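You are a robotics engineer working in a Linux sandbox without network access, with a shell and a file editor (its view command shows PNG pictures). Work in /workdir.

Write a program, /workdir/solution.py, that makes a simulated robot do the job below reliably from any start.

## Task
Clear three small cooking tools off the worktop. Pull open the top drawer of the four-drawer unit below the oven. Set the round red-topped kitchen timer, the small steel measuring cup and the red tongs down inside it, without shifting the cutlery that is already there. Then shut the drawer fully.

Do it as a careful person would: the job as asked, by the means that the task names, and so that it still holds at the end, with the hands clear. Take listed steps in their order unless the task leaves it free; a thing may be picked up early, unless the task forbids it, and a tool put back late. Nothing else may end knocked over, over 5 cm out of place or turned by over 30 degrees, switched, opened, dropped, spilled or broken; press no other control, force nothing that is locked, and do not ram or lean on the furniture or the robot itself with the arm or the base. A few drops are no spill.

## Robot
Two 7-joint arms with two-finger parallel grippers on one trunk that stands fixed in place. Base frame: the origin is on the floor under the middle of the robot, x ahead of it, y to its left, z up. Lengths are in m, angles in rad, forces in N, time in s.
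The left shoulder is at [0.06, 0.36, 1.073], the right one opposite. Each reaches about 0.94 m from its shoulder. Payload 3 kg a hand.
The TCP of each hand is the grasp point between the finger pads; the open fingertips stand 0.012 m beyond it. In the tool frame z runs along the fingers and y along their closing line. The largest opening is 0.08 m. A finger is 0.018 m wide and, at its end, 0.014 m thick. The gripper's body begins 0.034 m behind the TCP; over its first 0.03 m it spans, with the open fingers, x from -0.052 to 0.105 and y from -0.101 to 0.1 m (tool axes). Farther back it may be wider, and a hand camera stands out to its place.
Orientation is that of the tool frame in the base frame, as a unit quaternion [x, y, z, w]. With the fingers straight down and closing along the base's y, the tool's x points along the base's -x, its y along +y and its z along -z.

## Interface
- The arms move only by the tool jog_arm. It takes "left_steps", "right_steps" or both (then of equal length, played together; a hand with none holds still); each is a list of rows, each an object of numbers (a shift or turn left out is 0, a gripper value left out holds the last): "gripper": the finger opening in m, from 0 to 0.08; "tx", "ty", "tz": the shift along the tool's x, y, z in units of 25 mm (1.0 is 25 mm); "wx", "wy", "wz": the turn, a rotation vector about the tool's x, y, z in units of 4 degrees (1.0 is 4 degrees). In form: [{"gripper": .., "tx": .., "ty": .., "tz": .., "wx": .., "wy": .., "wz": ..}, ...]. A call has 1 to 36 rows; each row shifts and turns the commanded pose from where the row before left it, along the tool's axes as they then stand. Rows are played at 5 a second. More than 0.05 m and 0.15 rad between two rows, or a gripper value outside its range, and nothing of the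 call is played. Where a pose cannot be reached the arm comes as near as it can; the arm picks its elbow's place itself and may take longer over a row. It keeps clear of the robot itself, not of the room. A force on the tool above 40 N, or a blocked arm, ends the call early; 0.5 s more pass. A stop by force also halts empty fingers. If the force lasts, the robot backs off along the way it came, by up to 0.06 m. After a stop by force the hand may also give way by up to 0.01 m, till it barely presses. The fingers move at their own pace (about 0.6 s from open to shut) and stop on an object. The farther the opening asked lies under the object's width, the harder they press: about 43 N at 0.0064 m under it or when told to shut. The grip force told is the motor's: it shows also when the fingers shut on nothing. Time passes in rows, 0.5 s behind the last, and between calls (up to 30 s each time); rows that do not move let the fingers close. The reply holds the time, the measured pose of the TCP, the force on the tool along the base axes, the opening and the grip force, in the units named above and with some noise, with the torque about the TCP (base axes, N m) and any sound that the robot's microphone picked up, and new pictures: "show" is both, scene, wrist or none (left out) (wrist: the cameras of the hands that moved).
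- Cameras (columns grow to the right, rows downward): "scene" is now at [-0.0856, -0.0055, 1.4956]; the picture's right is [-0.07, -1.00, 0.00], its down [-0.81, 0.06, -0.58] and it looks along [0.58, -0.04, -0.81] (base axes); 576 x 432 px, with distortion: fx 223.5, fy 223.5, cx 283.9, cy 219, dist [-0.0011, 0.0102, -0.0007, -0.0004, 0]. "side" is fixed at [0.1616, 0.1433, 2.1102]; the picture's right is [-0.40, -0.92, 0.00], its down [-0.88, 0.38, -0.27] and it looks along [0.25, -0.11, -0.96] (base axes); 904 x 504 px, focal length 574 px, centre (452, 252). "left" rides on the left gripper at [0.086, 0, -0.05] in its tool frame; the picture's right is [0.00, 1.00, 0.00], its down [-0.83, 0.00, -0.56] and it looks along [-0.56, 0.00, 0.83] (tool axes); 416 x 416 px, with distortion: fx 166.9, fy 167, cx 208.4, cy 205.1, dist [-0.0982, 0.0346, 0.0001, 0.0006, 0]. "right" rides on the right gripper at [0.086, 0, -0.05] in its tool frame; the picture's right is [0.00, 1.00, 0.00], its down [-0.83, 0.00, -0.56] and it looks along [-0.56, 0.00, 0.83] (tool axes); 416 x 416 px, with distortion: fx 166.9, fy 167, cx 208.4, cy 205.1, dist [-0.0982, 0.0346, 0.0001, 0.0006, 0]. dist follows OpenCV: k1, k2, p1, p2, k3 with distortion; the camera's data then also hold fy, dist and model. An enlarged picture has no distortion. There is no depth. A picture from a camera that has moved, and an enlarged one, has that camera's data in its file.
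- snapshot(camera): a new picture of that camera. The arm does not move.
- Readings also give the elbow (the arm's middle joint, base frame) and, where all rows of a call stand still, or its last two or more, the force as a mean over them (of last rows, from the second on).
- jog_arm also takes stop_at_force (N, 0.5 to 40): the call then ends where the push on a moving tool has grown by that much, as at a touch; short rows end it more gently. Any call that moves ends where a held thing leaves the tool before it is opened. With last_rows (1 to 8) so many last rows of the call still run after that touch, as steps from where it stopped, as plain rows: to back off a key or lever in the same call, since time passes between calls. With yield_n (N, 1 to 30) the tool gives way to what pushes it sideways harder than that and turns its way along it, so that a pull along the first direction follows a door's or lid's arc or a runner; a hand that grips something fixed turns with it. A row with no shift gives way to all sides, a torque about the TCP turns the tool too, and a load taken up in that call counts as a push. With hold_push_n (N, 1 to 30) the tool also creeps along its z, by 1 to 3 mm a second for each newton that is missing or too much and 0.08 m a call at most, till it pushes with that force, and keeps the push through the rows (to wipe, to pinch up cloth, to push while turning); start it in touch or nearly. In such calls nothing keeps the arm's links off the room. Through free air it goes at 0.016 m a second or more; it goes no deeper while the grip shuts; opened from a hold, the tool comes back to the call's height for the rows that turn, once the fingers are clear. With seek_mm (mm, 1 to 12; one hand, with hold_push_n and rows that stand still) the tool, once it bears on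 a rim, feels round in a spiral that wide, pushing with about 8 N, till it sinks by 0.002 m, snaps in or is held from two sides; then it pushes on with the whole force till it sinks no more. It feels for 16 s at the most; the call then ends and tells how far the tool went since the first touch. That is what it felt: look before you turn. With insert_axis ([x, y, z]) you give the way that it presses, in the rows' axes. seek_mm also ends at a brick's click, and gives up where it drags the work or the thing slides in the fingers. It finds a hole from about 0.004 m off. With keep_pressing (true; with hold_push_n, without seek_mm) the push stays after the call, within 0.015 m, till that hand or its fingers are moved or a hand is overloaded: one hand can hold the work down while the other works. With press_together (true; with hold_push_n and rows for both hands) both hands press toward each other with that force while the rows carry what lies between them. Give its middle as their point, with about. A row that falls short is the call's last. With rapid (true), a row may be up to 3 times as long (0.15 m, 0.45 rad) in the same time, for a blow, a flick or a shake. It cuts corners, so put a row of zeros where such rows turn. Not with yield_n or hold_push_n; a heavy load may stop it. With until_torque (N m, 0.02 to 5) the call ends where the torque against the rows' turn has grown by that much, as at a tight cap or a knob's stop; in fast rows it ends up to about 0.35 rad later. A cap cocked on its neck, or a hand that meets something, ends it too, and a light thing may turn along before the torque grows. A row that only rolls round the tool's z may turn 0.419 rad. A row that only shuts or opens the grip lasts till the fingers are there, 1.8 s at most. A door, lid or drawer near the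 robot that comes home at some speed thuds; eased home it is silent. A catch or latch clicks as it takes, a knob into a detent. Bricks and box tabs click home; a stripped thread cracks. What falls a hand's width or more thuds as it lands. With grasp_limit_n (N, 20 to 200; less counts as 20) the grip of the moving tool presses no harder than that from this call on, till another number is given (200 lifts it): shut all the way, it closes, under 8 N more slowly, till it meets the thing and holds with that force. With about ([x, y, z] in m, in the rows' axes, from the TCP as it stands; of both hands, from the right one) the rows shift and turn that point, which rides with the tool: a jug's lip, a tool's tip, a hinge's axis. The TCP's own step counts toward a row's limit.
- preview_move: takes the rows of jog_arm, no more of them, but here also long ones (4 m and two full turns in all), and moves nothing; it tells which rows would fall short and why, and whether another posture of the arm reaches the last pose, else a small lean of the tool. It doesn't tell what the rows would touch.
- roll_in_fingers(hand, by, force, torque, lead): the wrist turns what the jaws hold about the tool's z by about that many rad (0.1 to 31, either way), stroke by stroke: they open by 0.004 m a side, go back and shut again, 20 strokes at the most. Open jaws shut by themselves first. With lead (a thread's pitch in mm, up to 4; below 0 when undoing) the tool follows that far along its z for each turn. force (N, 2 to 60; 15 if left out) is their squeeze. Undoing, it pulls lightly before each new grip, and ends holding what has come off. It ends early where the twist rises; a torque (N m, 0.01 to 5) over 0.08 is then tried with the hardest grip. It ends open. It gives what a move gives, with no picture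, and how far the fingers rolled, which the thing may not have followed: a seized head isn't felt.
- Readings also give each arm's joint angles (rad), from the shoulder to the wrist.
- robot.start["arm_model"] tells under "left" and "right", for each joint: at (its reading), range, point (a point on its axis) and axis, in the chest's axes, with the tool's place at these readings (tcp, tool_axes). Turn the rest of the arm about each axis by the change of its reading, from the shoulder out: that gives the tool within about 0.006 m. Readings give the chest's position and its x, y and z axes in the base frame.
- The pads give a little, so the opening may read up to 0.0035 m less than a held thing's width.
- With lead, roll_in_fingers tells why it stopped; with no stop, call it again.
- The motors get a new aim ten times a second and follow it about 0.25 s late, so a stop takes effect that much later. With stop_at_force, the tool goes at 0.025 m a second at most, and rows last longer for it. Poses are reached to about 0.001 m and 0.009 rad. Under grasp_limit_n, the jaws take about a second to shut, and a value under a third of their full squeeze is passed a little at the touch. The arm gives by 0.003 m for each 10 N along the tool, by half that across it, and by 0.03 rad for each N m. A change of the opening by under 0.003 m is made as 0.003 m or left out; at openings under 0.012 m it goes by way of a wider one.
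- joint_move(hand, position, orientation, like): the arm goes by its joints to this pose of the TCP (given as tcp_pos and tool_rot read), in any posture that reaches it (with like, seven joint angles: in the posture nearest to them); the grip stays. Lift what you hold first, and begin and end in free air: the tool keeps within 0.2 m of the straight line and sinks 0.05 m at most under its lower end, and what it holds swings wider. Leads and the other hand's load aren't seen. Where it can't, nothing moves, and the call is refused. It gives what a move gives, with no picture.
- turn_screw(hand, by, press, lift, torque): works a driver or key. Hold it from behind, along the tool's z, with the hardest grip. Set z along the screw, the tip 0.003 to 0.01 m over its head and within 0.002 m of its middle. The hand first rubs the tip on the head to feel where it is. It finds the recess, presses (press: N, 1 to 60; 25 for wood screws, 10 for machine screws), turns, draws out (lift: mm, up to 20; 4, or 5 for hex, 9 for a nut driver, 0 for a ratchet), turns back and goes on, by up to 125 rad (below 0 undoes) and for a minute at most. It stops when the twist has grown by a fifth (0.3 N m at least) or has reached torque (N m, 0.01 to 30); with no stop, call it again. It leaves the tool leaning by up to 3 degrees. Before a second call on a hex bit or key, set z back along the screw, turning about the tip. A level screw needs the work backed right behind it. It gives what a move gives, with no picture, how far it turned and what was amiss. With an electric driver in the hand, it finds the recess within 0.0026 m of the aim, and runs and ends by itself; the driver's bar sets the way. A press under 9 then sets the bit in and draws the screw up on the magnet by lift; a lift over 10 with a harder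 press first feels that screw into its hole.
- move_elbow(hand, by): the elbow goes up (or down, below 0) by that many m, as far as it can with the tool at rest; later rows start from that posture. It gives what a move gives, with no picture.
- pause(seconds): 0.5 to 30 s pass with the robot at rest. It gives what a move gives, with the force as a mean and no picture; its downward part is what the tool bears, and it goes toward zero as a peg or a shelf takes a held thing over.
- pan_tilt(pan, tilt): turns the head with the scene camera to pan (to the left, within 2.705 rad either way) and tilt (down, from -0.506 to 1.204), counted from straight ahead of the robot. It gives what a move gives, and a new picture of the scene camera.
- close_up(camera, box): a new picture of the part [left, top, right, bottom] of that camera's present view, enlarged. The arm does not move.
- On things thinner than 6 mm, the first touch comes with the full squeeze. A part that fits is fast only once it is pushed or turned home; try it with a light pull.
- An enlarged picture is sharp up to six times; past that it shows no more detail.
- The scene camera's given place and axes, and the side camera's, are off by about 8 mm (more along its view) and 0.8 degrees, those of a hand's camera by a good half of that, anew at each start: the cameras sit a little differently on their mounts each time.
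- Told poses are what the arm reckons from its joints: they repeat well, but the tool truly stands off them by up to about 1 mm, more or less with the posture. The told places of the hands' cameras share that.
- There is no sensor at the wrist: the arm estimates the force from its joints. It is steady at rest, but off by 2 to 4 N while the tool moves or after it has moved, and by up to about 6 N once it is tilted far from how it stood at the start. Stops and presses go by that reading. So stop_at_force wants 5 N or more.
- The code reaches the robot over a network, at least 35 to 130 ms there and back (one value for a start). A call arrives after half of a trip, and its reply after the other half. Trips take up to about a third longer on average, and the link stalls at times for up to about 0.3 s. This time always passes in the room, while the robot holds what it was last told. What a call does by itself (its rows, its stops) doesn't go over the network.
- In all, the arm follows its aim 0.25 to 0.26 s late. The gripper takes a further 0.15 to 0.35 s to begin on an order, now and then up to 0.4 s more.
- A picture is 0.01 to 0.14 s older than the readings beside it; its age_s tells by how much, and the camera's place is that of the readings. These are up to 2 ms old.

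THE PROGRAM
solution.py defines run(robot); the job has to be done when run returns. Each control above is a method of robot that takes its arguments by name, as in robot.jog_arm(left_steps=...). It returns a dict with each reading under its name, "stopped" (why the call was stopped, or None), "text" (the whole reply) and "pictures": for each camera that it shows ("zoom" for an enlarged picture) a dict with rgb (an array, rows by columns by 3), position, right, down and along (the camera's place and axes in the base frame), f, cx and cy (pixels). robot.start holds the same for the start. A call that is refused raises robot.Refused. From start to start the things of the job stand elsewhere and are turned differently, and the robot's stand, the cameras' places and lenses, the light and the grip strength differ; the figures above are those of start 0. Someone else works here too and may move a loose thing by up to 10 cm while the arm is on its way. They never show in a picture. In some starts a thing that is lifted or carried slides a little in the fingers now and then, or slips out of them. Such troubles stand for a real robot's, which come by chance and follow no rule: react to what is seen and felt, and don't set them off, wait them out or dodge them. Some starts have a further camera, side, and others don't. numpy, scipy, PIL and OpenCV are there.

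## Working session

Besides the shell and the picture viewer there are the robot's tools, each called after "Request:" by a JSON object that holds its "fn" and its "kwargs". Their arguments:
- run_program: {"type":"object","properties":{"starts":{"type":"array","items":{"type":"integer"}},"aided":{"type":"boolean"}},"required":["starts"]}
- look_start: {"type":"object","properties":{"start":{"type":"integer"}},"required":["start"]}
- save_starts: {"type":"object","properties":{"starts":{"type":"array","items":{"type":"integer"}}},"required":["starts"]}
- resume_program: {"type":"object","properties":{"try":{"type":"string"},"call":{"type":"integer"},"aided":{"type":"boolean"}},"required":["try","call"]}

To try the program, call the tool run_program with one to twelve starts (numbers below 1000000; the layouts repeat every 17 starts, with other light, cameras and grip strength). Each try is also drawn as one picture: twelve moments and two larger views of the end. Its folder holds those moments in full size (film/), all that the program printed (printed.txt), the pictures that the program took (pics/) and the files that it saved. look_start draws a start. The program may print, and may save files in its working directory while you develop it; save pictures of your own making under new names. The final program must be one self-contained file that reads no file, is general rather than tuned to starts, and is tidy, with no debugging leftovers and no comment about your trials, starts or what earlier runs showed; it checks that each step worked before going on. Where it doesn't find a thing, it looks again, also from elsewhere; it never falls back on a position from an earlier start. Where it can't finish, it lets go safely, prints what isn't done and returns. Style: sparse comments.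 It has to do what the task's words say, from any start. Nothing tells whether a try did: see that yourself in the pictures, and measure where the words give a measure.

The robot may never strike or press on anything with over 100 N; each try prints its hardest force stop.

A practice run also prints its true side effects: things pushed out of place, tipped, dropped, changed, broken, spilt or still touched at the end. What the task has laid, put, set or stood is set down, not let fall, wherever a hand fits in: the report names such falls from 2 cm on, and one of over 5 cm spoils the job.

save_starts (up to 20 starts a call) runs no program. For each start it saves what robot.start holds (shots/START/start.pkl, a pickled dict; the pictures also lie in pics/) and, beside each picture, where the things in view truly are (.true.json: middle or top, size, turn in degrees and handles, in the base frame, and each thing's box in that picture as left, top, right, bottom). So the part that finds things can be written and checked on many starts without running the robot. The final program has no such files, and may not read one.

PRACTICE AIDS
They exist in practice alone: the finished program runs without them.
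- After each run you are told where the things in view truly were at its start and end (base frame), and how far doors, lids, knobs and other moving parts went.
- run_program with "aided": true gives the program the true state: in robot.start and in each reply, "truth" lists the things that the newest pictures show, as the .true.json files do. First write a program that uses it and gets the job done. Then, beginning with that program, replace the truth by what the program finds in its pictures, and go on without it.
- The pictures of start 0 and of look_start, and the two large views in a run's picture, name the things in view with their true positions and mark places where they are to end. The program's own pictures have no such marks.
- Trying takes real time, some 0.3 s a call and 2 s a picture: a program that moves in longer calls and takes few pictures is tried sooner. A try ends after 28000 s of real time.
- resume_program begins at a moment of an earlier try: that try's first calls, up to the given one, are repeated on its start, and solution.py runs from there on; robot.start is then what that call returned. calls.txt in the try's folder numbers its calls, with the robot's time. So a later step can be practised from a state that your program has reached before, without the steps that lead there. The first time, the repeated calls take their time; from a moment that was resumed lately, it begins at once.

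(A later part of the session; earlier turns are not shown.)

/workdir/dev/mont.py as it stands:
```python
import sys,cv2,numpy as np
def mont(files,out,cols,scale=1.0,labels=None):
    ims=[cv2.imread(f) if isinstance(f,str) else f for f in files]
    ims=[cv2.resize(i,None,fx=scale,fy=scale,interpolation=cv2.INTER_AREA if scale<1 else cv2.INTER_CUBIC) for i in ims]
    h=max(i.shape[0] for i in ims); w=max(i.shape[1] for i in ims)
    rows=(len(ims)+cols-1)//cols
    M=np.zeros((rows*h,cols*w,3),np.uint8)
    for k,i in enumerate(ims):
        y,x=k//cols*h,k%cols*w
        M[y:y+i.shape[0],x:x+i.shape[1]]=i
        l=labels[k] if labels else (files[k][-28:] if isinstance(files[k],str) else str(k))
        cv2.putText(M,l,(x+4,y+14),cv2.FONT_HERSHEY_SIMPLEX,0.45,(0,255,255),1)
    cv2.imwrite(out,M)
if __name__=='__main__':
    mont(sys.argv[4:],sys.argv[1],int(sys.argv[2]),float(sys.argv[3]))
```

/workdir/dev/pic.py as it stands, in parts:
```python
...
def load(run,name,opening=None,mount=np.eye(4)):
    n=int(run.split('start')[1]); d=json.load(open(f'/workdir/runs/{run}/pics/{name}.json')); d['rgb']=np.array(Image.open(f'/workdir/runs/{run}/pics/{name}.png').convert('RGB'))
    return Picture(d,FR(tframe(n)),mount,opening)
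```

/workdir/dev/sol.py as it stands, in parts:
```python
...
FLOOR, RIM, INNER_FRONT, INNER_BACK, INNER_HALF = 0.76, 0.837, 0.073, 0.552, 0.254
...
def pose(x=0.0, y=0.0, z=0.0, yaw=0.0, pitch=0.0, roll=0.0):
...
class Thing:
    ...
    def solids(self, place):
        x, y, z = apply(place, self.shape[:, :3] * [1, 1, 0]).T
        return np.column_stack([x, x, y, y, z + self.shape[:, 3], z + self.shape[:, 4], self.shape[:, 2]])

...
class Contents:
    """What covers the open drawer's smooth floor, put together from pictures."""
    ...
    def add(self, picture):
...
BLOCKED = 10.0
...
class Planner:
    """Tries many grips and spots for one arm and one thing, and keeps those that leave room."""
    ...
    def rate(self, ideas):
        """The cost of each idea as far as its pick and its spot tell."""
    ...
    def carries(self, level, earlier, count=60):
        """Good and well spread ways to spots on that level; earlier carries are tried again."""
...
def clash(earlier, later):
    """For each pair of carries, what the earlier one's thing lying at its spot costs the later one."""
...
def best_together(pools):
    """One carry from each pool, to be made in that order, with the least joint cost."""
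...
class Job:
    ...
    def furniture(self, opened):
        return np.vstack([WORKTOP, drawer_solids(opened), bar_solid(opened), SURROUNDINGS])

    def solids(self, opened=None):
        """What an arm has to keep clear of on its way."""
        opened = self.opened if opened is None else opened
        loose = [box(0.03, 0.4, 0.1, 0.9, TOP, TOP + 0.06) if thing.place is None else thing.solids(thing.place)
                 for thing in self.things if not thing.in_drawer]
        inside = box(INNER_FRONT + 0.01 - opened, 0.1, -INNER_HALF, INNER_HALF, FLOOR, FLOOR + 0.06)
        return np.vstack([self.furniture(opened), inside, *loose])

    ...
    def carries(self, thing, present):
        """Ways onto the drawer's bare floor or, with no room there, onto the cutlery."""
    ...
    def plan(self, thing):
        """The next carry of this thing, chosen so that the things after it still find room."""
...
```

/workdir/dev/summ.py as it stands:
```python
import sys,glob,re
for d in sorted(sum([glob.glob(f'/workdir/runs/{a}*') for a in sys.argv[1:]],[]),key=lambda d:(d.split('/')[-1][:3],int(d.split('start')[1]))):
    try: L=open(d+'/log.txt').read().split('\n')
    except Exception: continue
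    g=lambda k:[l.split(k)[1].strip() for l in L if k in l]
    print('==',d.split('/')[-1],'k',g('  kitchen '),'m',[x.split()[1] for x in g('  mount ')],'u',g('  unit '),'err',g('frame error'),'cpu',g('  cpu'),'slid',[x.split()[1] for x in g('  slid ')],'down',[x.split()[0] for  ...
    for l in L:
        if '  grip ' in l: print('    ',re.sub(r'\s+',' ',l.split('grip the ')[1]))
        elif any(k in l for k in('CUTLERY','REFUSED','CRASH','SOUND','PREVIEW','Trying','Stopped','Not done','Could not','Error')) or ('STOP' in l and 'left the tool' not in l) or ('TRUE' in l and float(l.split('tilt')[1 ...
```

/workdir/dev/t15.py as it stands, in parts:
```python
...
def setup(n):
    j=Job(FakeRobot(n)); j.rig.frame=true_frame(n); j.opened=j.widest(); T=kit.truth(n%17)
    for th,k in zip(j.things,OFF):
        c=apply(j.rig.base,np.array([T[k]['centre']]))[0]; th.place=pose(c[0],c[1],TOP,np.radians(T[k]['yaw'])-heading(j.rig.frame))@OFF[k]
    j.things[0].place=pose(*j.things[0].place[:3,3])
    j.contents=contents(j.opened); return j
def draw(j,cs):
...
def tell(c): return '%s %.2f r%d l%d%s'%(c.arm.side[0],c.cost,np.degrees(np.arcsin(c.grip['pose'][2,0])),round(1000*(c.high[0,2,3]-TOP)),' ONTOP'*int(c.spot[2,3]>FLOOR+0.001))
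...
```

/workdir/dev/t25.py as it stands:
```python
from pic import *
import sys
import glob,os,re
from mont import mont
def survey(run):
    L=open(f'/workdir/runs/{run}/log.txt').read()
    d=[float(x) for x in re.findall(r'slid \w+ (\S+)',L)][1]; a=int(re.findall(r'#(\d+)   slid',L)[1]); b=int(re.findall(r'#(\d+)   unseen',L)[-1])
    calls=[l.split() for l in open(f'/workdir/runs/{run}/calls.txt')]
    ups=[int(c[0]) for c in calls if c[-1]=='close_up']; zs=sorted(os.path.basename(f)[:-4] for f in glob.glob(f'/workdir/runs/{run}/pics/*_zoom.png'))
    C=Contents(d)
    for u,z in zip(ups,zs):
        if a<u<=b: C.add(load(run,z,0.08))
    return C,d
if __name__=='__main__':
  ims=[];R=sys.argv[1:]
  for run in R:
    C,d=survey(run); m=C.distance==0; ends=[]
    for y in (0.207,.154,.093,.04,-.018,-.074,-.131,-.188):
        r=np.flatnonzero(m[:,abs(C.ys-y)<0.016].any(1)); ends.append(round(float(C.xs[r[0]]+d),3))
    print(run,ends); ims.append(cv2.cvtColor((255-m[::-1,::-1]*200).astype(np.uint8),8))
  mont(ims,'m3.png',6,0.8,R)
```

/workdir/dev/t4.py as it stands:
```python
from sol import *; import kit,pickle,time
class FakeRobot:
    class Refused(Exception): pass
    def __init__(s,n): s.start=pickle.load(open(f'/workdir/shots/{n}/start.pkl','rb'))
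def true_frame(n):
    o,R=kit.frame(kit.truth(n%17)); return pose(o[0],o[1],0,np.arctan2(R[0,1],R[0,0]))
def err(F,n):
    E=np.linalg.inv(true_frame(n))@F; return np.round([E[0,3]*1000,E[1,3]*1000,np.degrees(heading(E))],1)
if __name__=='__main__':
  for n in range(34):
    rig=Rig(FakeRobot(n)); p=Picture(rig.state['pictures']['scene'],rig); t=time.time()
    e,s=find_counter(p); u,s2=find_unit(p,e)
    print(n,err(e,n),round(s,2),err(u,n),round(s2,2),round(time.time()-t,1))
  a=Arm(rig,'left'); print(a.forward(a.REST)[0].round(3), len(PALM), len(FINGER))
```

View /workdir/dev/m1.png

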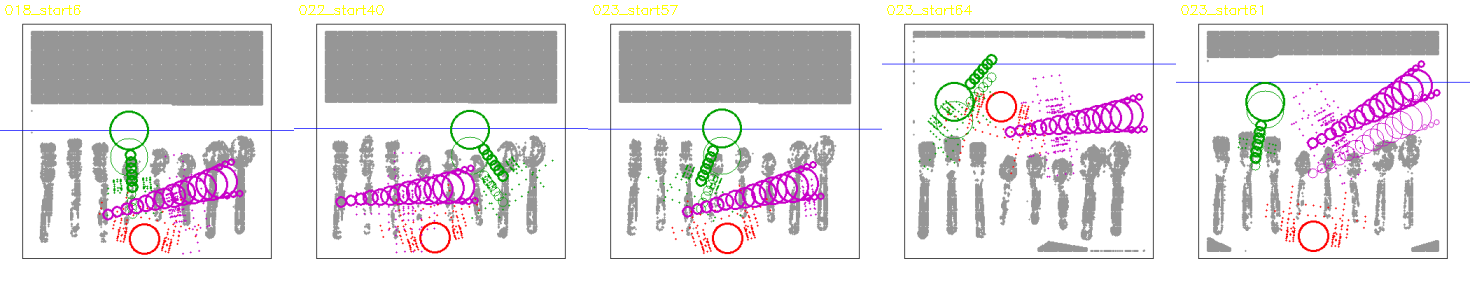

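Request:
{"fn": "run_program", "kwargs": {"starts": [74,81,78,69,77,83], "aided": true}}

```text
start 74: the program ran to its end; ended at 378 s after 192 calls; force stops 0; side effects: none; picture: runs/024_start74/film.png
truly, at the start (base frame, m): top drawer middle [0.761, 0.316, 0.779], slid to 0.0 (shut 0.0, open 0.475); kitchen timer middle [0.465, 0.474, 0.927], turned -48.0 degrees; measuring cup middle [0.247, 0.688, 0.936], turned -13.0 degrees; tongs middle [0.523, 0.53, 0.925], turned -45.0 degrees; dial middle [0.465, 0.474, 0.958], turned to 0.0 degrees (shut 0.0, open 355.0); pot holder middle [0.757, 0.141, 0.916]; wooden spatula middle [0.636, 0.693, 0.916], turned 39.0 degrees
truly, at the end (base frame, m): top drawer middle [0.761, 0.316, 0.779], slid to -0.0 (shut 0.0, open 0.475); kitchen timer middle [0.658, 0.231, 0.778], turned 172.0 degrees; measuring cup middle [0.804, 0.356, 0.786], turned -100.0 degrees; tongs middle [0.693, 0.275, 0.779], turned 141.0 degrees
truly, parts that move: top drawer slides from 0 (shut) to 475 (open) mm: 0 at the start, 0 to 332.4 on the way, -0 at the end; dial turns from 0 (shut) to 355 (open) degrees: 0 at the start, 0 to 0.1 on the way, 0 at the end; oven door turns from 0 (shut) to 88 (open) degrees: 0 at the start, 0 to 0 on the way, 0 at the end; oven mode dial turns from 0 (shut) to 120 (open) degrees: 0 at the start, 0 to 0 on the way, 0 at the end; oven timer dial turns from 0 (shut) to 270 (open) degrees: 0 at the start, 0 to 0 on the way, 0 at the end; oven temperature dial turns from 0 (shut) to 250 (open) degrees: 0 at the start, 0 to 0 on the way, 0 at the end; second drawer slides from 0 (shut) to 475 (open) mm: 0 at the start, 0 to 0 on the way, 0 at the end; third drawer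 slides from 0 (shut) to 475 (open) mm: 0 at the start, 0 to 0 on the way, 0 at the end
Trying again: the measuring cup had been moved.
All three are in the drawer and it is shut.

start 81: the program ran to its end; ended at 389 s after 191 calls; force stops 0; side effects: none; picture: runs/024_start81/film.png
truly, at the start (base frame, m): top drawer middle [1.012, -0.265, 0.779], slid to 0.0 (shut 0.0, open 0.475); kitchen timer middle [0.96, 0.156, 0.927], turned -165.0 degrees; measuring cup middle [0.935, 0.431, 0.936], turned -82.0 degrees; tongs middle [0.887, -0.05, 0.925], turned 10.0 degrees; dial middle [0.96, 0.156, 0.958], turned to 0.0 degrees (shut 0.0, open 355.0)
truly, at the end (base frame, m): top drawer middle [1.012, -0.265, 0.779], slid to 0.0 (shut 0.0, open 0.475); kitchen timer middle [1.144, -0.252, 0.778], turned -165.0 degrees; measuring cup middle [1.184, -0.153, 0.786], turned -38.0 degrees; tongs middle [0.887, -0.05, 0.925], turned 10.0 degrees
truly, parts that move: top drawer slides from 0 (shut) to 475 (open) mm: 0 at the start, 0 to 465 on the way, 0 at the end; dial turns from 0 (shut) to 355 (open) degrees: 0 at the start, 0 to 0 on the way, 0 at the end; second drawer slides from 0 (shut) to 475 (open) mm: 0 at the start, 0 to 0 on the way, 0 at the end; third drawer slides from 0 (shut) to 475 (open) mm: 0 at the start, 0 to 0 on the way, 0 at the end
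Trying again: the left hand was stopped: stopped in row 10 (left hand): the held thing left the tool; the commanded pose is now the measured one.
Found no way to carry the tongs into the drawer.
Found no way to carry the tongs into the drawer.
Not done: the tongs not seen in the drawer.

start 78: the program ran to its end; ended at 383 s after 181 calls; force stops 0; side effects: none; picture: runs/024_start78/film.png
truly, at the start (base frame, m): top drawer middle [0.832, 0.174, 0.779], slid to 0.0 (shut 0.0, open 0.475); kitchen timer middle [0.558, 0.39, 0.927], turned 143.0 degrees; measuring cup middle [0.459, 0.513, 0.936], turned 123.0 degrees; tongs middle [0.639, 0.313, 0.925], turned 53.0 degrees; dial middle [0.558, 0.39, 0.958], turned to 0.0 degrees (shut 0.0, open 355.0); pot holder middle [0.827, 0.0, 0.916]
truly, at the end (base frame, m): top drawer middle [0.832, 0.174, 0.779], slid to -0.0 (shut 0.0, open 0.475); kitchen timer middle [0.729, 0.088, 0.778], turned -40.0 degrees; measuring cup middle [0.832, 0.359, 0.786], turned -141.0 degrees; tongs middle [0.979, 0.212, 0.775], turned 157.0 degrees
truly, parts that move: top drawer slides from 0 (shut) to 475 (open) mm: 0 at the start, 0 to 431.2 on the way, -0 at the end; dial turns from 0 (shut) to 355 (open) degrees: 0 at the start, 0 to 0 on the way, 0 at the end; oven door turns from 0 (shut) to 88 (open) degrees: 0 at the start, 0 to 0 on the way, 0 at the end; oven rack slides from 0 (shut) to 160 (open) mm: 0 at the start, 0 to 0 on the way, 0 at the end; oven temperature dial turns from 0 (shut) to 250 (open) degrees: 0 at the start, 0 to 0 on the way, 0 at the end; oven mode dial turns from 0 (shut) to 120 (open) degrees: 0 at the start, 0 to 0 on the way, 0 at the end; second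 drawer slides from 0 (shut) to 475 (open) mm: 0 at the start, 0 to 0 on the way, 0 at the end; third drawer slides from 0 (shut) to 475 (open) mm: 0 at the start, 0 to 0 on the way, 0 at the end
All three are in the drawer and it is shut.

start 69: the program ran to its end; ended at 434 s after 213 calls; force stops 0; side effects: none; picture: runs/024_start69/film.png
truly, at the start (base frame, m): top drawer middle [1.044, 0.104, 0.779], slid to 0.0 (shut 0.0, open 0.475); kitchen timer middle [0.555, 0.383, 0.927], turned 74.0 degrees; measuring cup middle [0.459, 0.585, 0.936], turned 83.0 degrees; tongs middle [0.768, 0.179, 0.925], turned -115.0 degrees; dial middle [0.555, 0.383, 0.958], turned to 0.0 degrees (shut 0.0, open 355.0)
truly, at the end (base frame, m): top drawer middle [1.044, 0.104, 0.779], slid to 0.0003 (shut 0.0, open 0.475); kitchen timer middle [1.052, 0.26, 0.778], turned 103.0 degrees; measuring cup middle [0.983, 0.315, 0.786], turned -134.0 degrees; tongs middle [1.151, 0.235, 0.775], turned -68.0 degrees
truly, parts that move: top drawer slides from 0 (shut) to 475 (open) mm: 0 at the start, 0 to 470.7 on the way, 0.3 at the end; dial turns from 0 (shut) to 355 (open) degrees: 0 at the start, 0 to 0.3 on the way, 0.3 at the end; oven door turns from 0 (shut) to 88 (open) degrees: 0 at the start, 0 to 0 on the way, 0 at the end; second drawer slides from 0 (shut) to 475 (open) mm: 0 at the start, 0 to 0 on the way, 0 at the end; third drawer slides from 0 (shut) to 475 (open) mm: 0 at the start, 0 to 0 on the way, 0 at the end; right base cupboard door turns from 0 (shut) to 108 (open) degrees: 0 at the start, 0 to 0 on the way, 0 at the end
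Trying again: the left hand was stopped: stopped in row 11 (left hand): the held thing left the tool; the commanded pose is now the measured one.
All three are in the drawer and it is shut.

start 77: the program ran to its end; ended at 404 s after 197 calls; force stops 0; side effects: none; picture: runs/024_start77/film.png
truly, at the start (base frame, m): top drawer middle [1.044, 0.104, 0.779], slid to 0.0 (shut 0.0, open 0.475); kitchen timer middle [0.725, 0.187, 0.927], turned 82.0 degrees; measuring cup middle [0.564, 0.332, 0.936], turned -70.0 degrees; tongs middle [0.826, 0.276, 0.925], turned -39.0 degrees; dial middle [0.725, 0.187, 0.958], turned to 0.0 degrees (shut 0.0, open 355.0)
truly, at the end (base frame, m): top drawer middle [1.044, 0.104, 0.779], slid to 0.0 (shut 0.0, open 0.475); kitchen timer middle [1.166, 0.258, 0.778], turned 82.0 degrees; measuring cup middle [1.233, 0.121, 0.786], turned -124.0 degrees; tongs middle [1.083, 0.248, 0.775], turned -46.0 degrees
truly, parts that move: top drawer slides from 0 (shut) to 475 (open) mm: 0 at the start, 0 to 469.6 on the way, 0 at the end; dial turns from 0 (shut) to 355 (open) degrees: 0 at the start, 0 to 0 on the way, 0 at the end; oven door turns from 0 (shut) to 88 (open) degrees: 0 at the start, 0 to 0 on the way, 0 at the end; second drawer slides from 0 (shut) to 475 (open) mm: 0 at the start, 0 to 0 on the way, 0 at the end; third drawer slides from 0 (shut) to 475 (open) mm: 0 at the start, 0 to 0 on the way, 0 at the end
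All three are in the drawer and it is shut.

start 83: the program ran to its end; ended at 400 s after 197 calls; force stops 0; side effects: none; picture: runs/024_start83/film.png
truly, at the start (base frame, m): top drawer middle [1.044, 0.104, 0.779], slid to 0.0 (shut 0.0, open 0.475); kitchen timer middle [0.612, 0.291, 0.927], turned 93.0 degrees; measuring cup middle [0.454, 0.537, 0.936], turned 118.0 degrees; tongs middle [0.736, 0.365, 0.925], turned -53.0 degrees; dial middle [0.612, 0.291, 0.958], turned to 0.0 degrees (shut 0.0, open 355.0)
truly, at the end (base frame, m): top drawer middle [1.044, 0.103, 0.779], slid to 0.0006 (shut 0.0, open 0.475); kitchen timer middle [1.27, 0.061, 0.778], turned 68.0 degrees; measuring cup middle [1.01, 0.3, 0.786], turned -106.0 degrees; tongs middle [0.994, 0.057, 0.78], turned 149.0 degrees
truly, parts that move: top drawer slides from 0 (shut) to 475 (open) mm: 0 at the start, 0 to 467.5 on the way, 0.6 at the end; dial turns from 0 (shut) to 355 (open) degrees: 0 at the start, 0 to 0 on the way, 0 at the end; oven door turns from 0 (shut) to 88 (open) degrees: 0 at the start, 0 to 0 on the way, 0 at the end; second drawer slides from 0 (shut) to 475 (open) mm: 0 at the start, 0 to 0 on the way, 0 at the end; third drawer slides from 0 (shut) to 475 (open) mm: 0 at the start, 0 to 0 on the way, 0 at the end
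All three are in the drawer and it is shut.
```

```bash
cd /workdir/dev; python3 summ.py 024; grep -v "  find\|  shows" ../runs/024_start81/log.txt | cut -c1-200 | tail -60
```

```text
== 024_start69 k ['0.93'] m ['0.82', '0.89'] u ['0.37 0.72'] err ['[-5.193 -2.052] -0.03'] cpu ['107'] slid ['0.171', '0.4663', '0.1715', '-0.0023'] down ['0.0002', '0.056', '-0.0021', '-0.0016']
     timer left [0. 0. 0.035] rise 15 to [0.357 0.107 0.76 ] 26 lift 0.055 in 0.0
     measuring cup left [0.072 0. 0.05 ] rise 0 to [0.394 0.187 0.76 ] 175 lift 0.055 in 0.0
  ! 253.9 #121 Trying again: the left hand was stopped: stopped in row 11 (left hand): the held thing left the tool; the commanded pose is now the measure
     measuring cup left [0.11 0. 0.05] rise 0 to [0.387 0.193 0.76 ] -179 lift 0.055 in 0.0
     tongs right [ 0.237 -0.031 0.027] rise 0 to [0.45 0.143 0.76 ] -113 lift 0.035 in 0.011
== 024_start74 k ['0.93'] m ['0.78', '0.91'] u ['0.36 0.65'] err ['[-0.953 -0.912] 0.03'] cpu ['121'] slid ['0.1704', '0.3323', '0.1728', '-0.0008'] down ['0.0009', '-0.0031', '-0.0016']
     timer left [0. 0. 0.04] rise 42 to [0.113 0.013 0.76 ] -140 lift 0.035 in 0.0
     measuring cup left [0.092 0. 0.05 ] rise 30 to [ 0.336 -0.078 0.76 ] -179 lift 0.035 in 0.054
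  ! 214.5 #110 Trying again: the measuring cup had been moved.
     measuring cup left [0.11 0. 0.05] rise 30 to [0.336 0.022 0.76 ] -145 lift 0.035 in 0.055
     tongs left [ 0.237 -0.031 0.027] rise 15 to [ 0.2 -0.111 0.771] 96 lift 0.035 in 0.0
  ! 325.5 #167   TRUE tongs [0.168 0.019 0.779] yaw 97 tilt 4
== 024_start77 k ['0.9'] m ['0.88', '0.92'] u ['0.39 0.57'] err ['[-1.458 -2.397] 0.10'] cpu ['99'] slid ['0.1697', '0.4686', '0.1709', '-0.0004'] down ['0.0', '-0.0017', '0.0006']
     timer right [0. 0. 0.04] rise -42 to [0.442 0.024 0.76 ] 0 lift 0.035 in 0.016
     measuring cup right [0.092 0. 0.05 ] rise 30 to [ 0.427 -0.112 0.76 ] -169 lift 0.035 in 0.01
     tongs left [0.09 0. 0.018] rise 0 to [0.36 0.213 0.76 ] -89 lift 0.035 in 0.006
== 024_start78 k ['0.9'] m ['0.86', '0.91'] u ['0.31 0.66'] err ['[-0.977  0.935] -0.04'] cpu ['102'] slid ['0.1708', '0.4308', '0.1711', '0.0004'] down ['0.0012', '-0.0018', '0.0016']
     timer right [0. 0. 0.04] rise 42 to [0.111 0.011 0.76 ] 177 lift 0.055 in 0.0
     measuring cup left [0.092 0. 0.05 ] rise 0 to [0.417 0.125 0.76 ] 174 lift 0.055 in 0.037
     tongs left [0.237 0.031 0.027] rise 0 to [ 0.442 -0.193 0.76 ] 113 lift 0.035 in 0.038
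== 024_start81 k ['0.98'] m ['0.8', '0.91'] u ['0.38 0.66'] err ['[-0.034 -0.676] 0.01'] cpu ['106'] slid ['0.1706', '0.4653', '0.1702', '0.0006'] down ['0.0719', '0.0059']
     timer left [0. 0. 0.042] rise 54 to [0.407 0.024 0.76 ] 5 lift 0.055 in 0.0
  ! 223.8 #110 Trying again: the left hand was stopped: stopped in row 10 (left hand): the held thing left the tool; the commanded pose is now the measure
     measuring cup left [-0.037 0. 0.043] rise 35 to [0.386 0.136 0.76 ] -48 lift 0.055 in 0.022
  ! 388.5 #191 Not done: the tongs not seen in the drawer.
== 024_start83 k ['0.87'] m ['0.83', '0.94'] u ['0.38 0.72'] err ['[-0.87  -2.062] 0.13'] cpu ['105'] slid ['0.1693', '0.4674', '0.1735', '0.001'] down ['-0.0001', '-0.0027', '-0.0012']
     timer right [0. 0. 0.04] rise 42 to [ 0.375 -0.187 0.76 ] -25 lift 0.035 in 0.001
     measuring cup left [0.11 0. 0.05] rise 15 to [0.396 0.185 0.76 ] -151 lift 0.055 in 0.0
     tongs left [ 0.237 -0.031 0.027] rise 15 to [ 0.224 -0.118 0.771] 104 lift 0.035 in 0.0
  ! 330.6 #164   TRUE tongs [0.177 0.003 0.78 ] yaw 104 tilt 6
  0.0 #0   TRUE kitchen timer [0.193 0.421 0.927] yaw -165 tilt 0
  0.0 #0   TRUE measuring cup [0.168 0.696 0.936] yaw -82 tilt 0
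  0.0 #0   TRUE tongs [0.12  0.215 0.925] yaw 10 tilt 0
  8.7 #8   kitchen 0.98
  8.7 #9   mount left 0.8
  8.7 #10   mount right 0.91
 31.5 #19   unit 0.38 0.66
107.4 #55   slid right 0.1706 0.0119
145.5 #69   slid left 0.4653 0.0178
165.7 #84   unseen 1095
165.7 #84   unseen 1095
174.9 #91   plan [60, 60, 120] ['l0.54', 'l0.37', 'l0.85']
174.9 #91   grip the timer left [0.    0.    0.042] rise 54 to [0.407 0.024 0.76 ] 5 lift 0.055 in 0.0
216.5 #106   STOP stopped in row 10 (left hand): the held thing left the tool; the commanded pose is now the measured one
217.2 #107   down 0.0719 0.0
223.8 #110 Trying again: the left hand was stopped: stopped in row 10 (left hand): the held thing left the tool; the commanded pose is now the measured one.
228.1 #113   TRUE kitchen timer [0.377 0.013 0.778] yaw -165 tilt 0
242.7 #125   unseen 168
242.7 #125   unseen 168
253.5 #133   plan [17] ['l0.40']
253.5 #133   grip the measuring cup left [-0.037  0.     0.043] rise 35 to [0.386 0.136 0.76 ] -48 lift 0.055 in 0.022
290.9 #150   down 0.0059 0.0046
302.0 #156   TRUE measuring cup [0.417 0.112 0.786] yaw -38 tilt 0
304.8 #160 Found no way to carry the tongs into the drawer.
311.1 #163 Found no way to carry the tongs into the drawer.
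342.4 #172   slid left 0.1702 0.0178
375.9 #185   slid right 0.0006 0.0119
388.5 #191 Not done: the tongs not seen in the drawer.
388.5 #191   frame error [-0.034 -0.676] 0.01
388.5 #191   cpu 106
```

View /workdir/runs/024_start81/film.png

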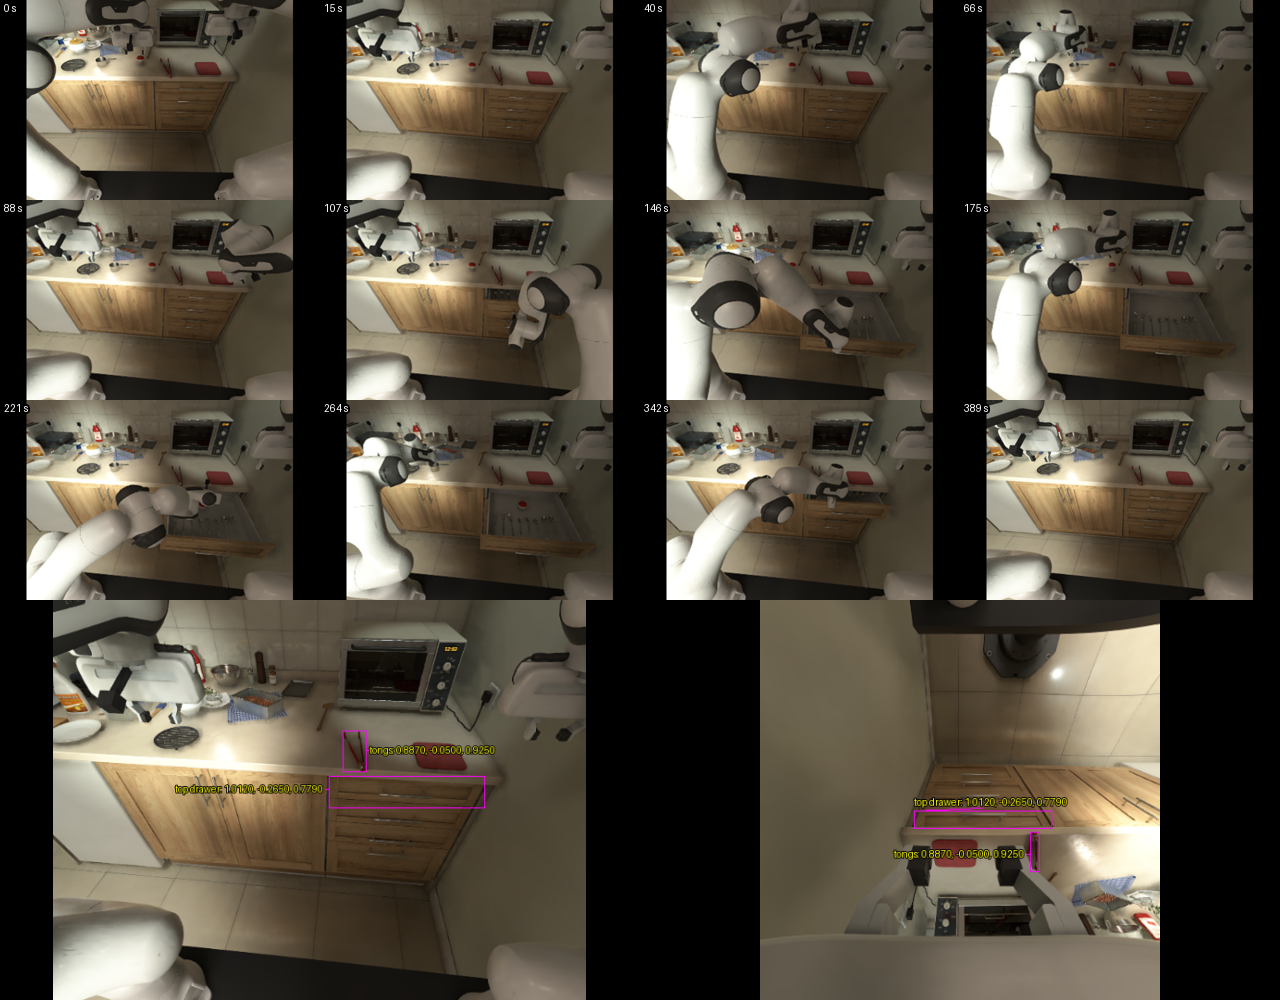

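```bash
cd /workdir/dev; sed -n 1,200p ../runs/024_start81/log.txt | cut -c1-140 | grep -n "find\|shows\|plan"; sed -n 105,165p ../runs/024_start81/calls.txt | cut -c1-100; cat pic.py
```

```text
8: 42.4 #26   find the measuring cup [-0.137  0.289  0.91 ] 0.29 0.74
9: 42.4 #26   find the tongs [-0.005  0.178  0.91 ] 0.98 1.0
10: 42.4 #26   find the timer [0.194 0.42  0.91 ] 0.97 1.0
11: 50.5 #29   find the measuring cup [0.137 0.247 0.91 ] 0.25 0.99
12: 50.5 #29   shows the tongs 0.57 0.68
13: 50.5 #29   find the timer [0.194 0.422 0.91 ] 0.95 1.0
14: 55.2 #32   shows the timer 0.95 1.0
15: 55.2 #32   shows the tongs 0.95 1.0
16: 55.2 #32   find the measuring cup [-0.116  0.325  0.91 ] 0.27 1.0
17: 60.6 #35   shows the timer 0.99 1.0
18: 60.6 #35   shows the tongs 0.3 0.78
19: 60.6 #35   find the measuring cup [0.164 0.739 0.91 ] 0.7 1.0
20: 65.8 #38   shows the timer 0.56 0.57
21: 65.8 #38   shows the tongs 0.0 0.0
22: 65.8 #38   find the measuring cup [0.166 0.74  0.91 ] 0.78 1.0
23: 70.0 #41   shows the timer 0.0 0.0
24: 70.0 #41   shows the measuring cup 0.0 0.0
25: 70.0 #41   find the tongs [-0.008  0.18   0.91 ] 0.95 0.96
30:174.9 #91   shows the measuring cup 0.0 0.0
31:174.9 #91   shows the tongs 0.87 0.96
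32:174.9 #91   find the timer [0.194 0.423 0.91 ] 0.95 1.0
33:174.9 #91   plan [60, 60, 120] ['l0.54', 'l0.37', 'l0.85']
35:200.4 #96   shows the timer 0.93 1.0
36:202.8 #98   shows the timer 0.96 1.0
37:204.2 #100   shows the timer 0.96 1.0
38:205.9 #102   shows the timer 0.78 0.74
43:228.1 #114   find the timer [-0.087  0.014  0.76 ] 0.98 1.0
46:253.5 #133   shows the tongs 0.0 0.0
47:253.5 #133   find the measuring cup [0.166 0.739 0.91 ] 0.77 1.0
48:253.5 #133   plan [17] ['l0.40']
50:265.3 #137   shows the measuring cup 0.6 0.88
51:268.2 #139   shows the measuring cup 0.39 0.57
52:269.7 #141   shows the measuring cup 0.22 0.38
53:271.3 #143   shows the measuring cup 0.16 0.3
56:302.0 #157   shows the measuring cup 0.45 1.0
57:304.8 #160   find the tongs [-0.011  0.178  0.91 ] 0.86 0.88
59:311.1 #163   find the tongs [-0.008  0.178  0.91 ] 1.0 1.0
105 213.9 s jog_arm
106 216.5 s jog_arm
107 217.2 s jog_arm
108 218.8 s jog_arm
109 221.4 s jog_arm
110 223.8 s jog_arm
111 226.3 s joint_move
112 228.1 s joint_move
113 228.2 s snapshot
114 228.2 s close_up
115 230.6 s joint_move
116 230.6 s snapshot
117 230.7 s close_up
118 233.4 s joint_move
119 235.3 s joint_move
120 237.2 s joint_move
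121 239.3 s joint_move
122 241.0 s joint_move
123 242.7 s joint_move
124 242.8 s snapshot
125 242.9 s close_up
126 245.0 s joint_move
127 246.7 s joint_move
128 248.4 s joint_move
129 250.1 s joint_move
130 251.8 s joint_move
131 253.5 s joint_move
132 253.5 s snapshot
133 253.6 s close_up
134 263.7 s joint_move
135 265.3 s jog_arm
136 265.3 s preview_move
137 265.4 s snapshot
138 268.2 s jog_arm
139 268.3 s snapshot
140 269.7 s jog_arm
141 269.7 s snapshot
142 271.3 s jog_arm
143 271.3 s snapshot
144 272.6 s jog_arm
145 274.1 s jog_arm
146 281.3 s jog_arm
147 284.1 s jog_arm
148 286.3 s jog_arm
149 289.5 s jog_arm
150 290.9 s jog_arm
151 292.2 s jog_arm
152 295.6 s jog_arm
153 297.9 s joint_move
154 300.4 s joint_move
155 302.0 s jog_arm
156 302.1 s snapshot
157 302.1 s close_up
158 304.8 s joint_move
159 304.9 s snapshot
160 305.0 s close_up
161 311.1 s joint_move
162 311.1 s snapshot
163 311.2 s close_up
164 318.4 s joint_move
165 320.1 s joint_move
from sol import *
import json, kit as data
from PIL import Image
np.set_printoptions(precision=3,suppress=True,linewidth=200)
class FR:
    def __init__(s,f): s.frame=f; s.base=np.linalg.inv(f)
def tframe(n):
    o,R=data.frame(data.truth(n%17)); return pose(o[0],o[1],0,np.arctan2(R[0,1],R[0,0]))
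def load(run,name,opening=None,mount=np.eye(4)):
    n=int(run.split('start')[1]); d=json.load(open(f'/workdir/runs/{run}/pics/{name}.json')); d['rgb']=np.array(Image.open(f'/workdir/runs/{run}/pics/{name}.png').convert('RGB'))
    return Picture(d,FR(tframe(n)),mount,opening)
```

```bash
cd /workdir/dev; cat > t27.py <<'EOF'
from t15 import *
import pic,glob,os
run='024_start81'; d=0.4653
calls=[l.split() for l in open(f'/workdir/runs/{run}/calls.txt')]
ups=[int(c[0]) for c in calls if c[-1]=='close_up']; zs=sorted(os.path.basename(f)[:-4] for f in glob.glob(f'/workdir/runs/{run}/pics/*_zoom.png'))
ims=[];L=[]
C=Contents(d)
for u,z in zip(ups,zs):
    if 114<u<=125:
        P=pic.load(run,z,0.08); C.add(P); ims.append(P.rgb[...,::-1].astype(np.uint8)); L.append(z)
j=setup(13); j.contents=C; j.opened=d
j.things[0].place=pose(-0.087,0.014,FLOOR)
ims.append(cv2.cvtColor((255-(C.distance==0)[::-1,::-1]*200).astype(np.uint8),8)); L.append('mask')
mont(ims,'m1.png',3,0.8,L)
th=j.things[2]
others=j.things[0].solids(j.things[0].place)
for arm in j.arms:
    P=Planner(arm,th,j.furniture(d),others,C)
    print(arm.side,(P.pick_costs<BLOCKED).sum())
    for level in (FLOOR,FLOOR+0.011):
        ideas=P.draw(level); c=P.rate(ideas); print(level,len(ideas),(c<BLOCKED).sum(), len(P.carries(level,[])))
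EOF
timeout 560 python3 t27.py
```

```text
left 1
0.76 120000 0 0
0.771 0 0 0
right 10
0.76 120000 0 0
0.771 0 0 0
```

View /workdir/dev/m1.png

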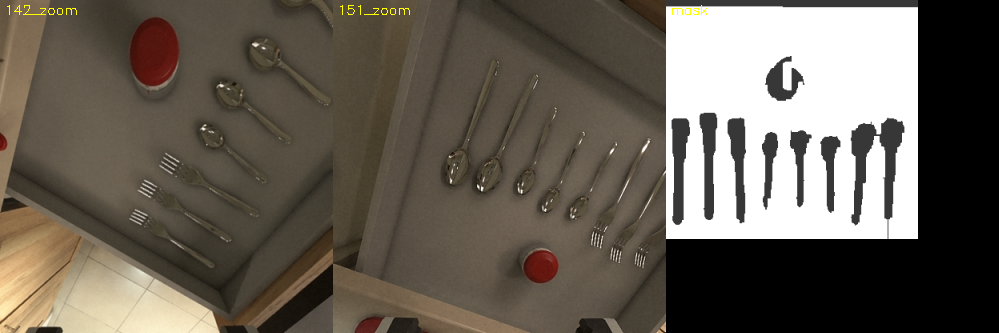

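```bash
cd /workdir/dev; grep -v "  find\|  shows" ../runs/024_start83/log.txt | cut -c1-200 | tail -32; grep -h "plan" ../runs/02[0-4]*/log.txt | awk '{$1="";$2="";print}' | grep -E "[lr][2-9]\.[0-9]+" | head -40; grep -l "0.771\]" ../runs/02[0-4]*/log.txt
```

```text
  0.0 #0   TRUE kitchen timer [0.071 0.438 0.927] yaw 48 tilt 0
  0.0 #0   TRUE measuring cup [0.134 0.723 0.936] yaw 73 tilt 0
  0.0 #0   TRUE tongs [0.211 0.402 0.925] yaw -98 tilt 0
  8.9 #8   kitchen 0.87
  8.9 #9   mount left 0.83
  8.9 #10   mount right 0.94
 30.4 #19   unit 0.38 0.72
 98.0 #48   slid right 0.1693 0.0119
133.6 #60   slid right 0.4674 0.018
156.8 #75   unseen 0
156.8 #75   unseen 0
166.1 #81   plan [120, 60, 10] ['r0.36', 'l0.40', 'l0.88']
166.1 #81   grip the timer right [0.   0.   0.04] rise 42 to [ 0.375 -0.187  0.76 ] -25 lift 0.035 in 0.001
223.1 #103   down -0.0001 0.0615
231.5 #108   TRUE kitchen timer [ 0.375 -0.19   0.778] yaw 23 tilt 0
239.6 #115   plan [60, 22] ['l0.24', 'l0.81']
239.6 #115   grip the measuring cup left [0.11 0.   0.05] rise 15 to [0.396 0.185 0.76 ] -151 lift 0.055 in 0.0
277.2 #132   down -0.0027 0.0197
284.8 #137   TRUE measuring cup [0.36  0.163 0.786] yaw -151 tilt 0
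287.4 #141   plan [60] ['l3.57']
287.4 #141   grip the tongs left [ 0.237 -0.031  0.027] rise 15 to [ 0.224 -0.118  0.771] 104 lift 0.035 in 0.0
322.7 #159   down -0.0012 0.0046
330.6 #164   TRUE tongs [0.177 0.003 0.78 ] yaw 104 tilt 6
359.6 #176   slid right 0.1735 0.018
386.9 #189   slid right 0.001 0.0119
399.8 #197 All three are in the drawer and it is shut.
399.8 #197   frame error [-0.87  -2.062] 0.13
399.8 #197   cpu 105
  plan [61, 49, 1] ['l0.93', 'l0.22', 'l2.17'] 3.42
  plan [60, 3] ['l0.17', 'l2.17'] 2.34
  plan [1] ['l2.08'] 2.08
  plan [60, 60, 60] ['l0.74', 'l0.19', 'l3.35']
  plan [60, 60] ['l0.20', 'l3.28']
  plan [60] ['l3.25']
  plan [60] ['l3.33']
  plan [60, 44, 60] ['l0.93', 'l0.23', 'l3.48']
  plan [60, 60] ['l0.43', 'l3.50']
  plan [60, 60] ['l0.26', 'l3.48']
  plan [31] ['l3.53']
  plan [60] ['l3.57']
../runs/023_start57/log.txt
../runs/024_start74/log.txt
../runs/024_start83/log.txt
```

```bash
cd /workdir/dev; cat > t28.py <<'EOF'
from t15 import *
import t25
sol.print=lambda *a:None
def total(pools):
    best=best_together(pools); t=sum(c.cost for c in best)
    for a,b in itertools.combinations(best,2): t+=clash([a],[b])[0,0]
    return t
ims=[];L=[]
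run=sys.argv[1]; C,d=t25.survey(run)
for seed in map(int,sys.argv[2:]):
    n=int(run.split('start')[1]); j=setup(n%17); j.contents=C; j.opened=d; j.rig.random=np.random.default_rng(seed)
    cs=[];T=[]
    for k,th in enumerate(j.things):
        c=j.plan(th); pools=[j.pools[t] for t in j.things[k:]]
        T.append(([len(p) for p in pools],round(float(total([p for p in pools if p])),2)))
        if c is not None: th.place=c.spot; cs.append(c)
    print(run,seed,[tell(c) for c in cs],T,flush=True)
    ims.append(draw(j,cs)); L.append(str(seed))
mont(ims,'m1.png',5,0.7,L)
EOF
timeout 560 python3 t28.py 024_start83 0 1 2 3 4 5 6 7 8 9
```

```text
024_start83 0 ['r 0.26 r41 l35', 'l 0.06 r14 l35', 'l 3.56 r14 l35 ONTOP'] [([120, 60, 9], 1.8), ([60, 27], 10.52), ([60], 3.56)]
024_start83 1 ['r 0.08 r30 l35', 'l 0.22 r-14 l35', 'l 0.88 r-14 l35'] [([120, 60, 11], 1.03), ([60, 18], 1.08), ([3], 0.88)]
024_start83 2 ['r 0.37 r42 l35', 'l 0.01 r0 l35', 'l 3.57 r14 l35 ONTOP'] [([120, 60, 9], 1.7), ([60, 22], 10.31), ([60], 3.57)]
024_start83 3 ['r 0.27 r-42 l35', 'l 0.01 r0 l35', 'l 3.57 r14 l35 ONTOP'] [([120, 60, 12], 1.8), ([60, 16], 10.33), ([60], 3.57)]
024_start83 4 ['r 0.08 r29 l35', 'l 0.11 r0 l55', 'l 2.75 r0 l35'] [([120, 60, 12], 10.47), ([60, 18], 3.04), ([1], 2.75)]
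024_start83 5 ['r 0.08 r30 l35', 'l 0.27 r-14 l55', 'l 0.58 r0 l35'] [([120, 60, 15], 1.21), ([60, 26], 1.05), ([4], 0.58)]
024_start83 6 ['r 0.22 r42 l35', 'l 0.34 r19 l35', 'l 1.42 r-14 l35'] [([120, 60, 17], 1.27), ([60, 24], 2.28), ([1], 1.42)]
024_start83 7 ['r 0.27 r-41 l35', 'l 0.28 r-14 l55', 'l 1.39 r0 l35'] [([120, 60, 18], 2.29), ([60, 15], 1.71), ([1], 1.39)]
024_start83 8 ['r 0.23 r42 l35', 'l 0.22 r-14 l35', 'l 0.68 r0 l35'] [([120, 60, 3], 10.96), ([60, 13], 1.11), ([2], 0.68)]
024_start83 9 ['r 0.31 r41 l35', 'l 0.38 r0 l35', 'l 1.17 r-14 l35'] [([120, 60, 12], 2.86), ([60, 22], 1.82), ([2], 1.17)]
```

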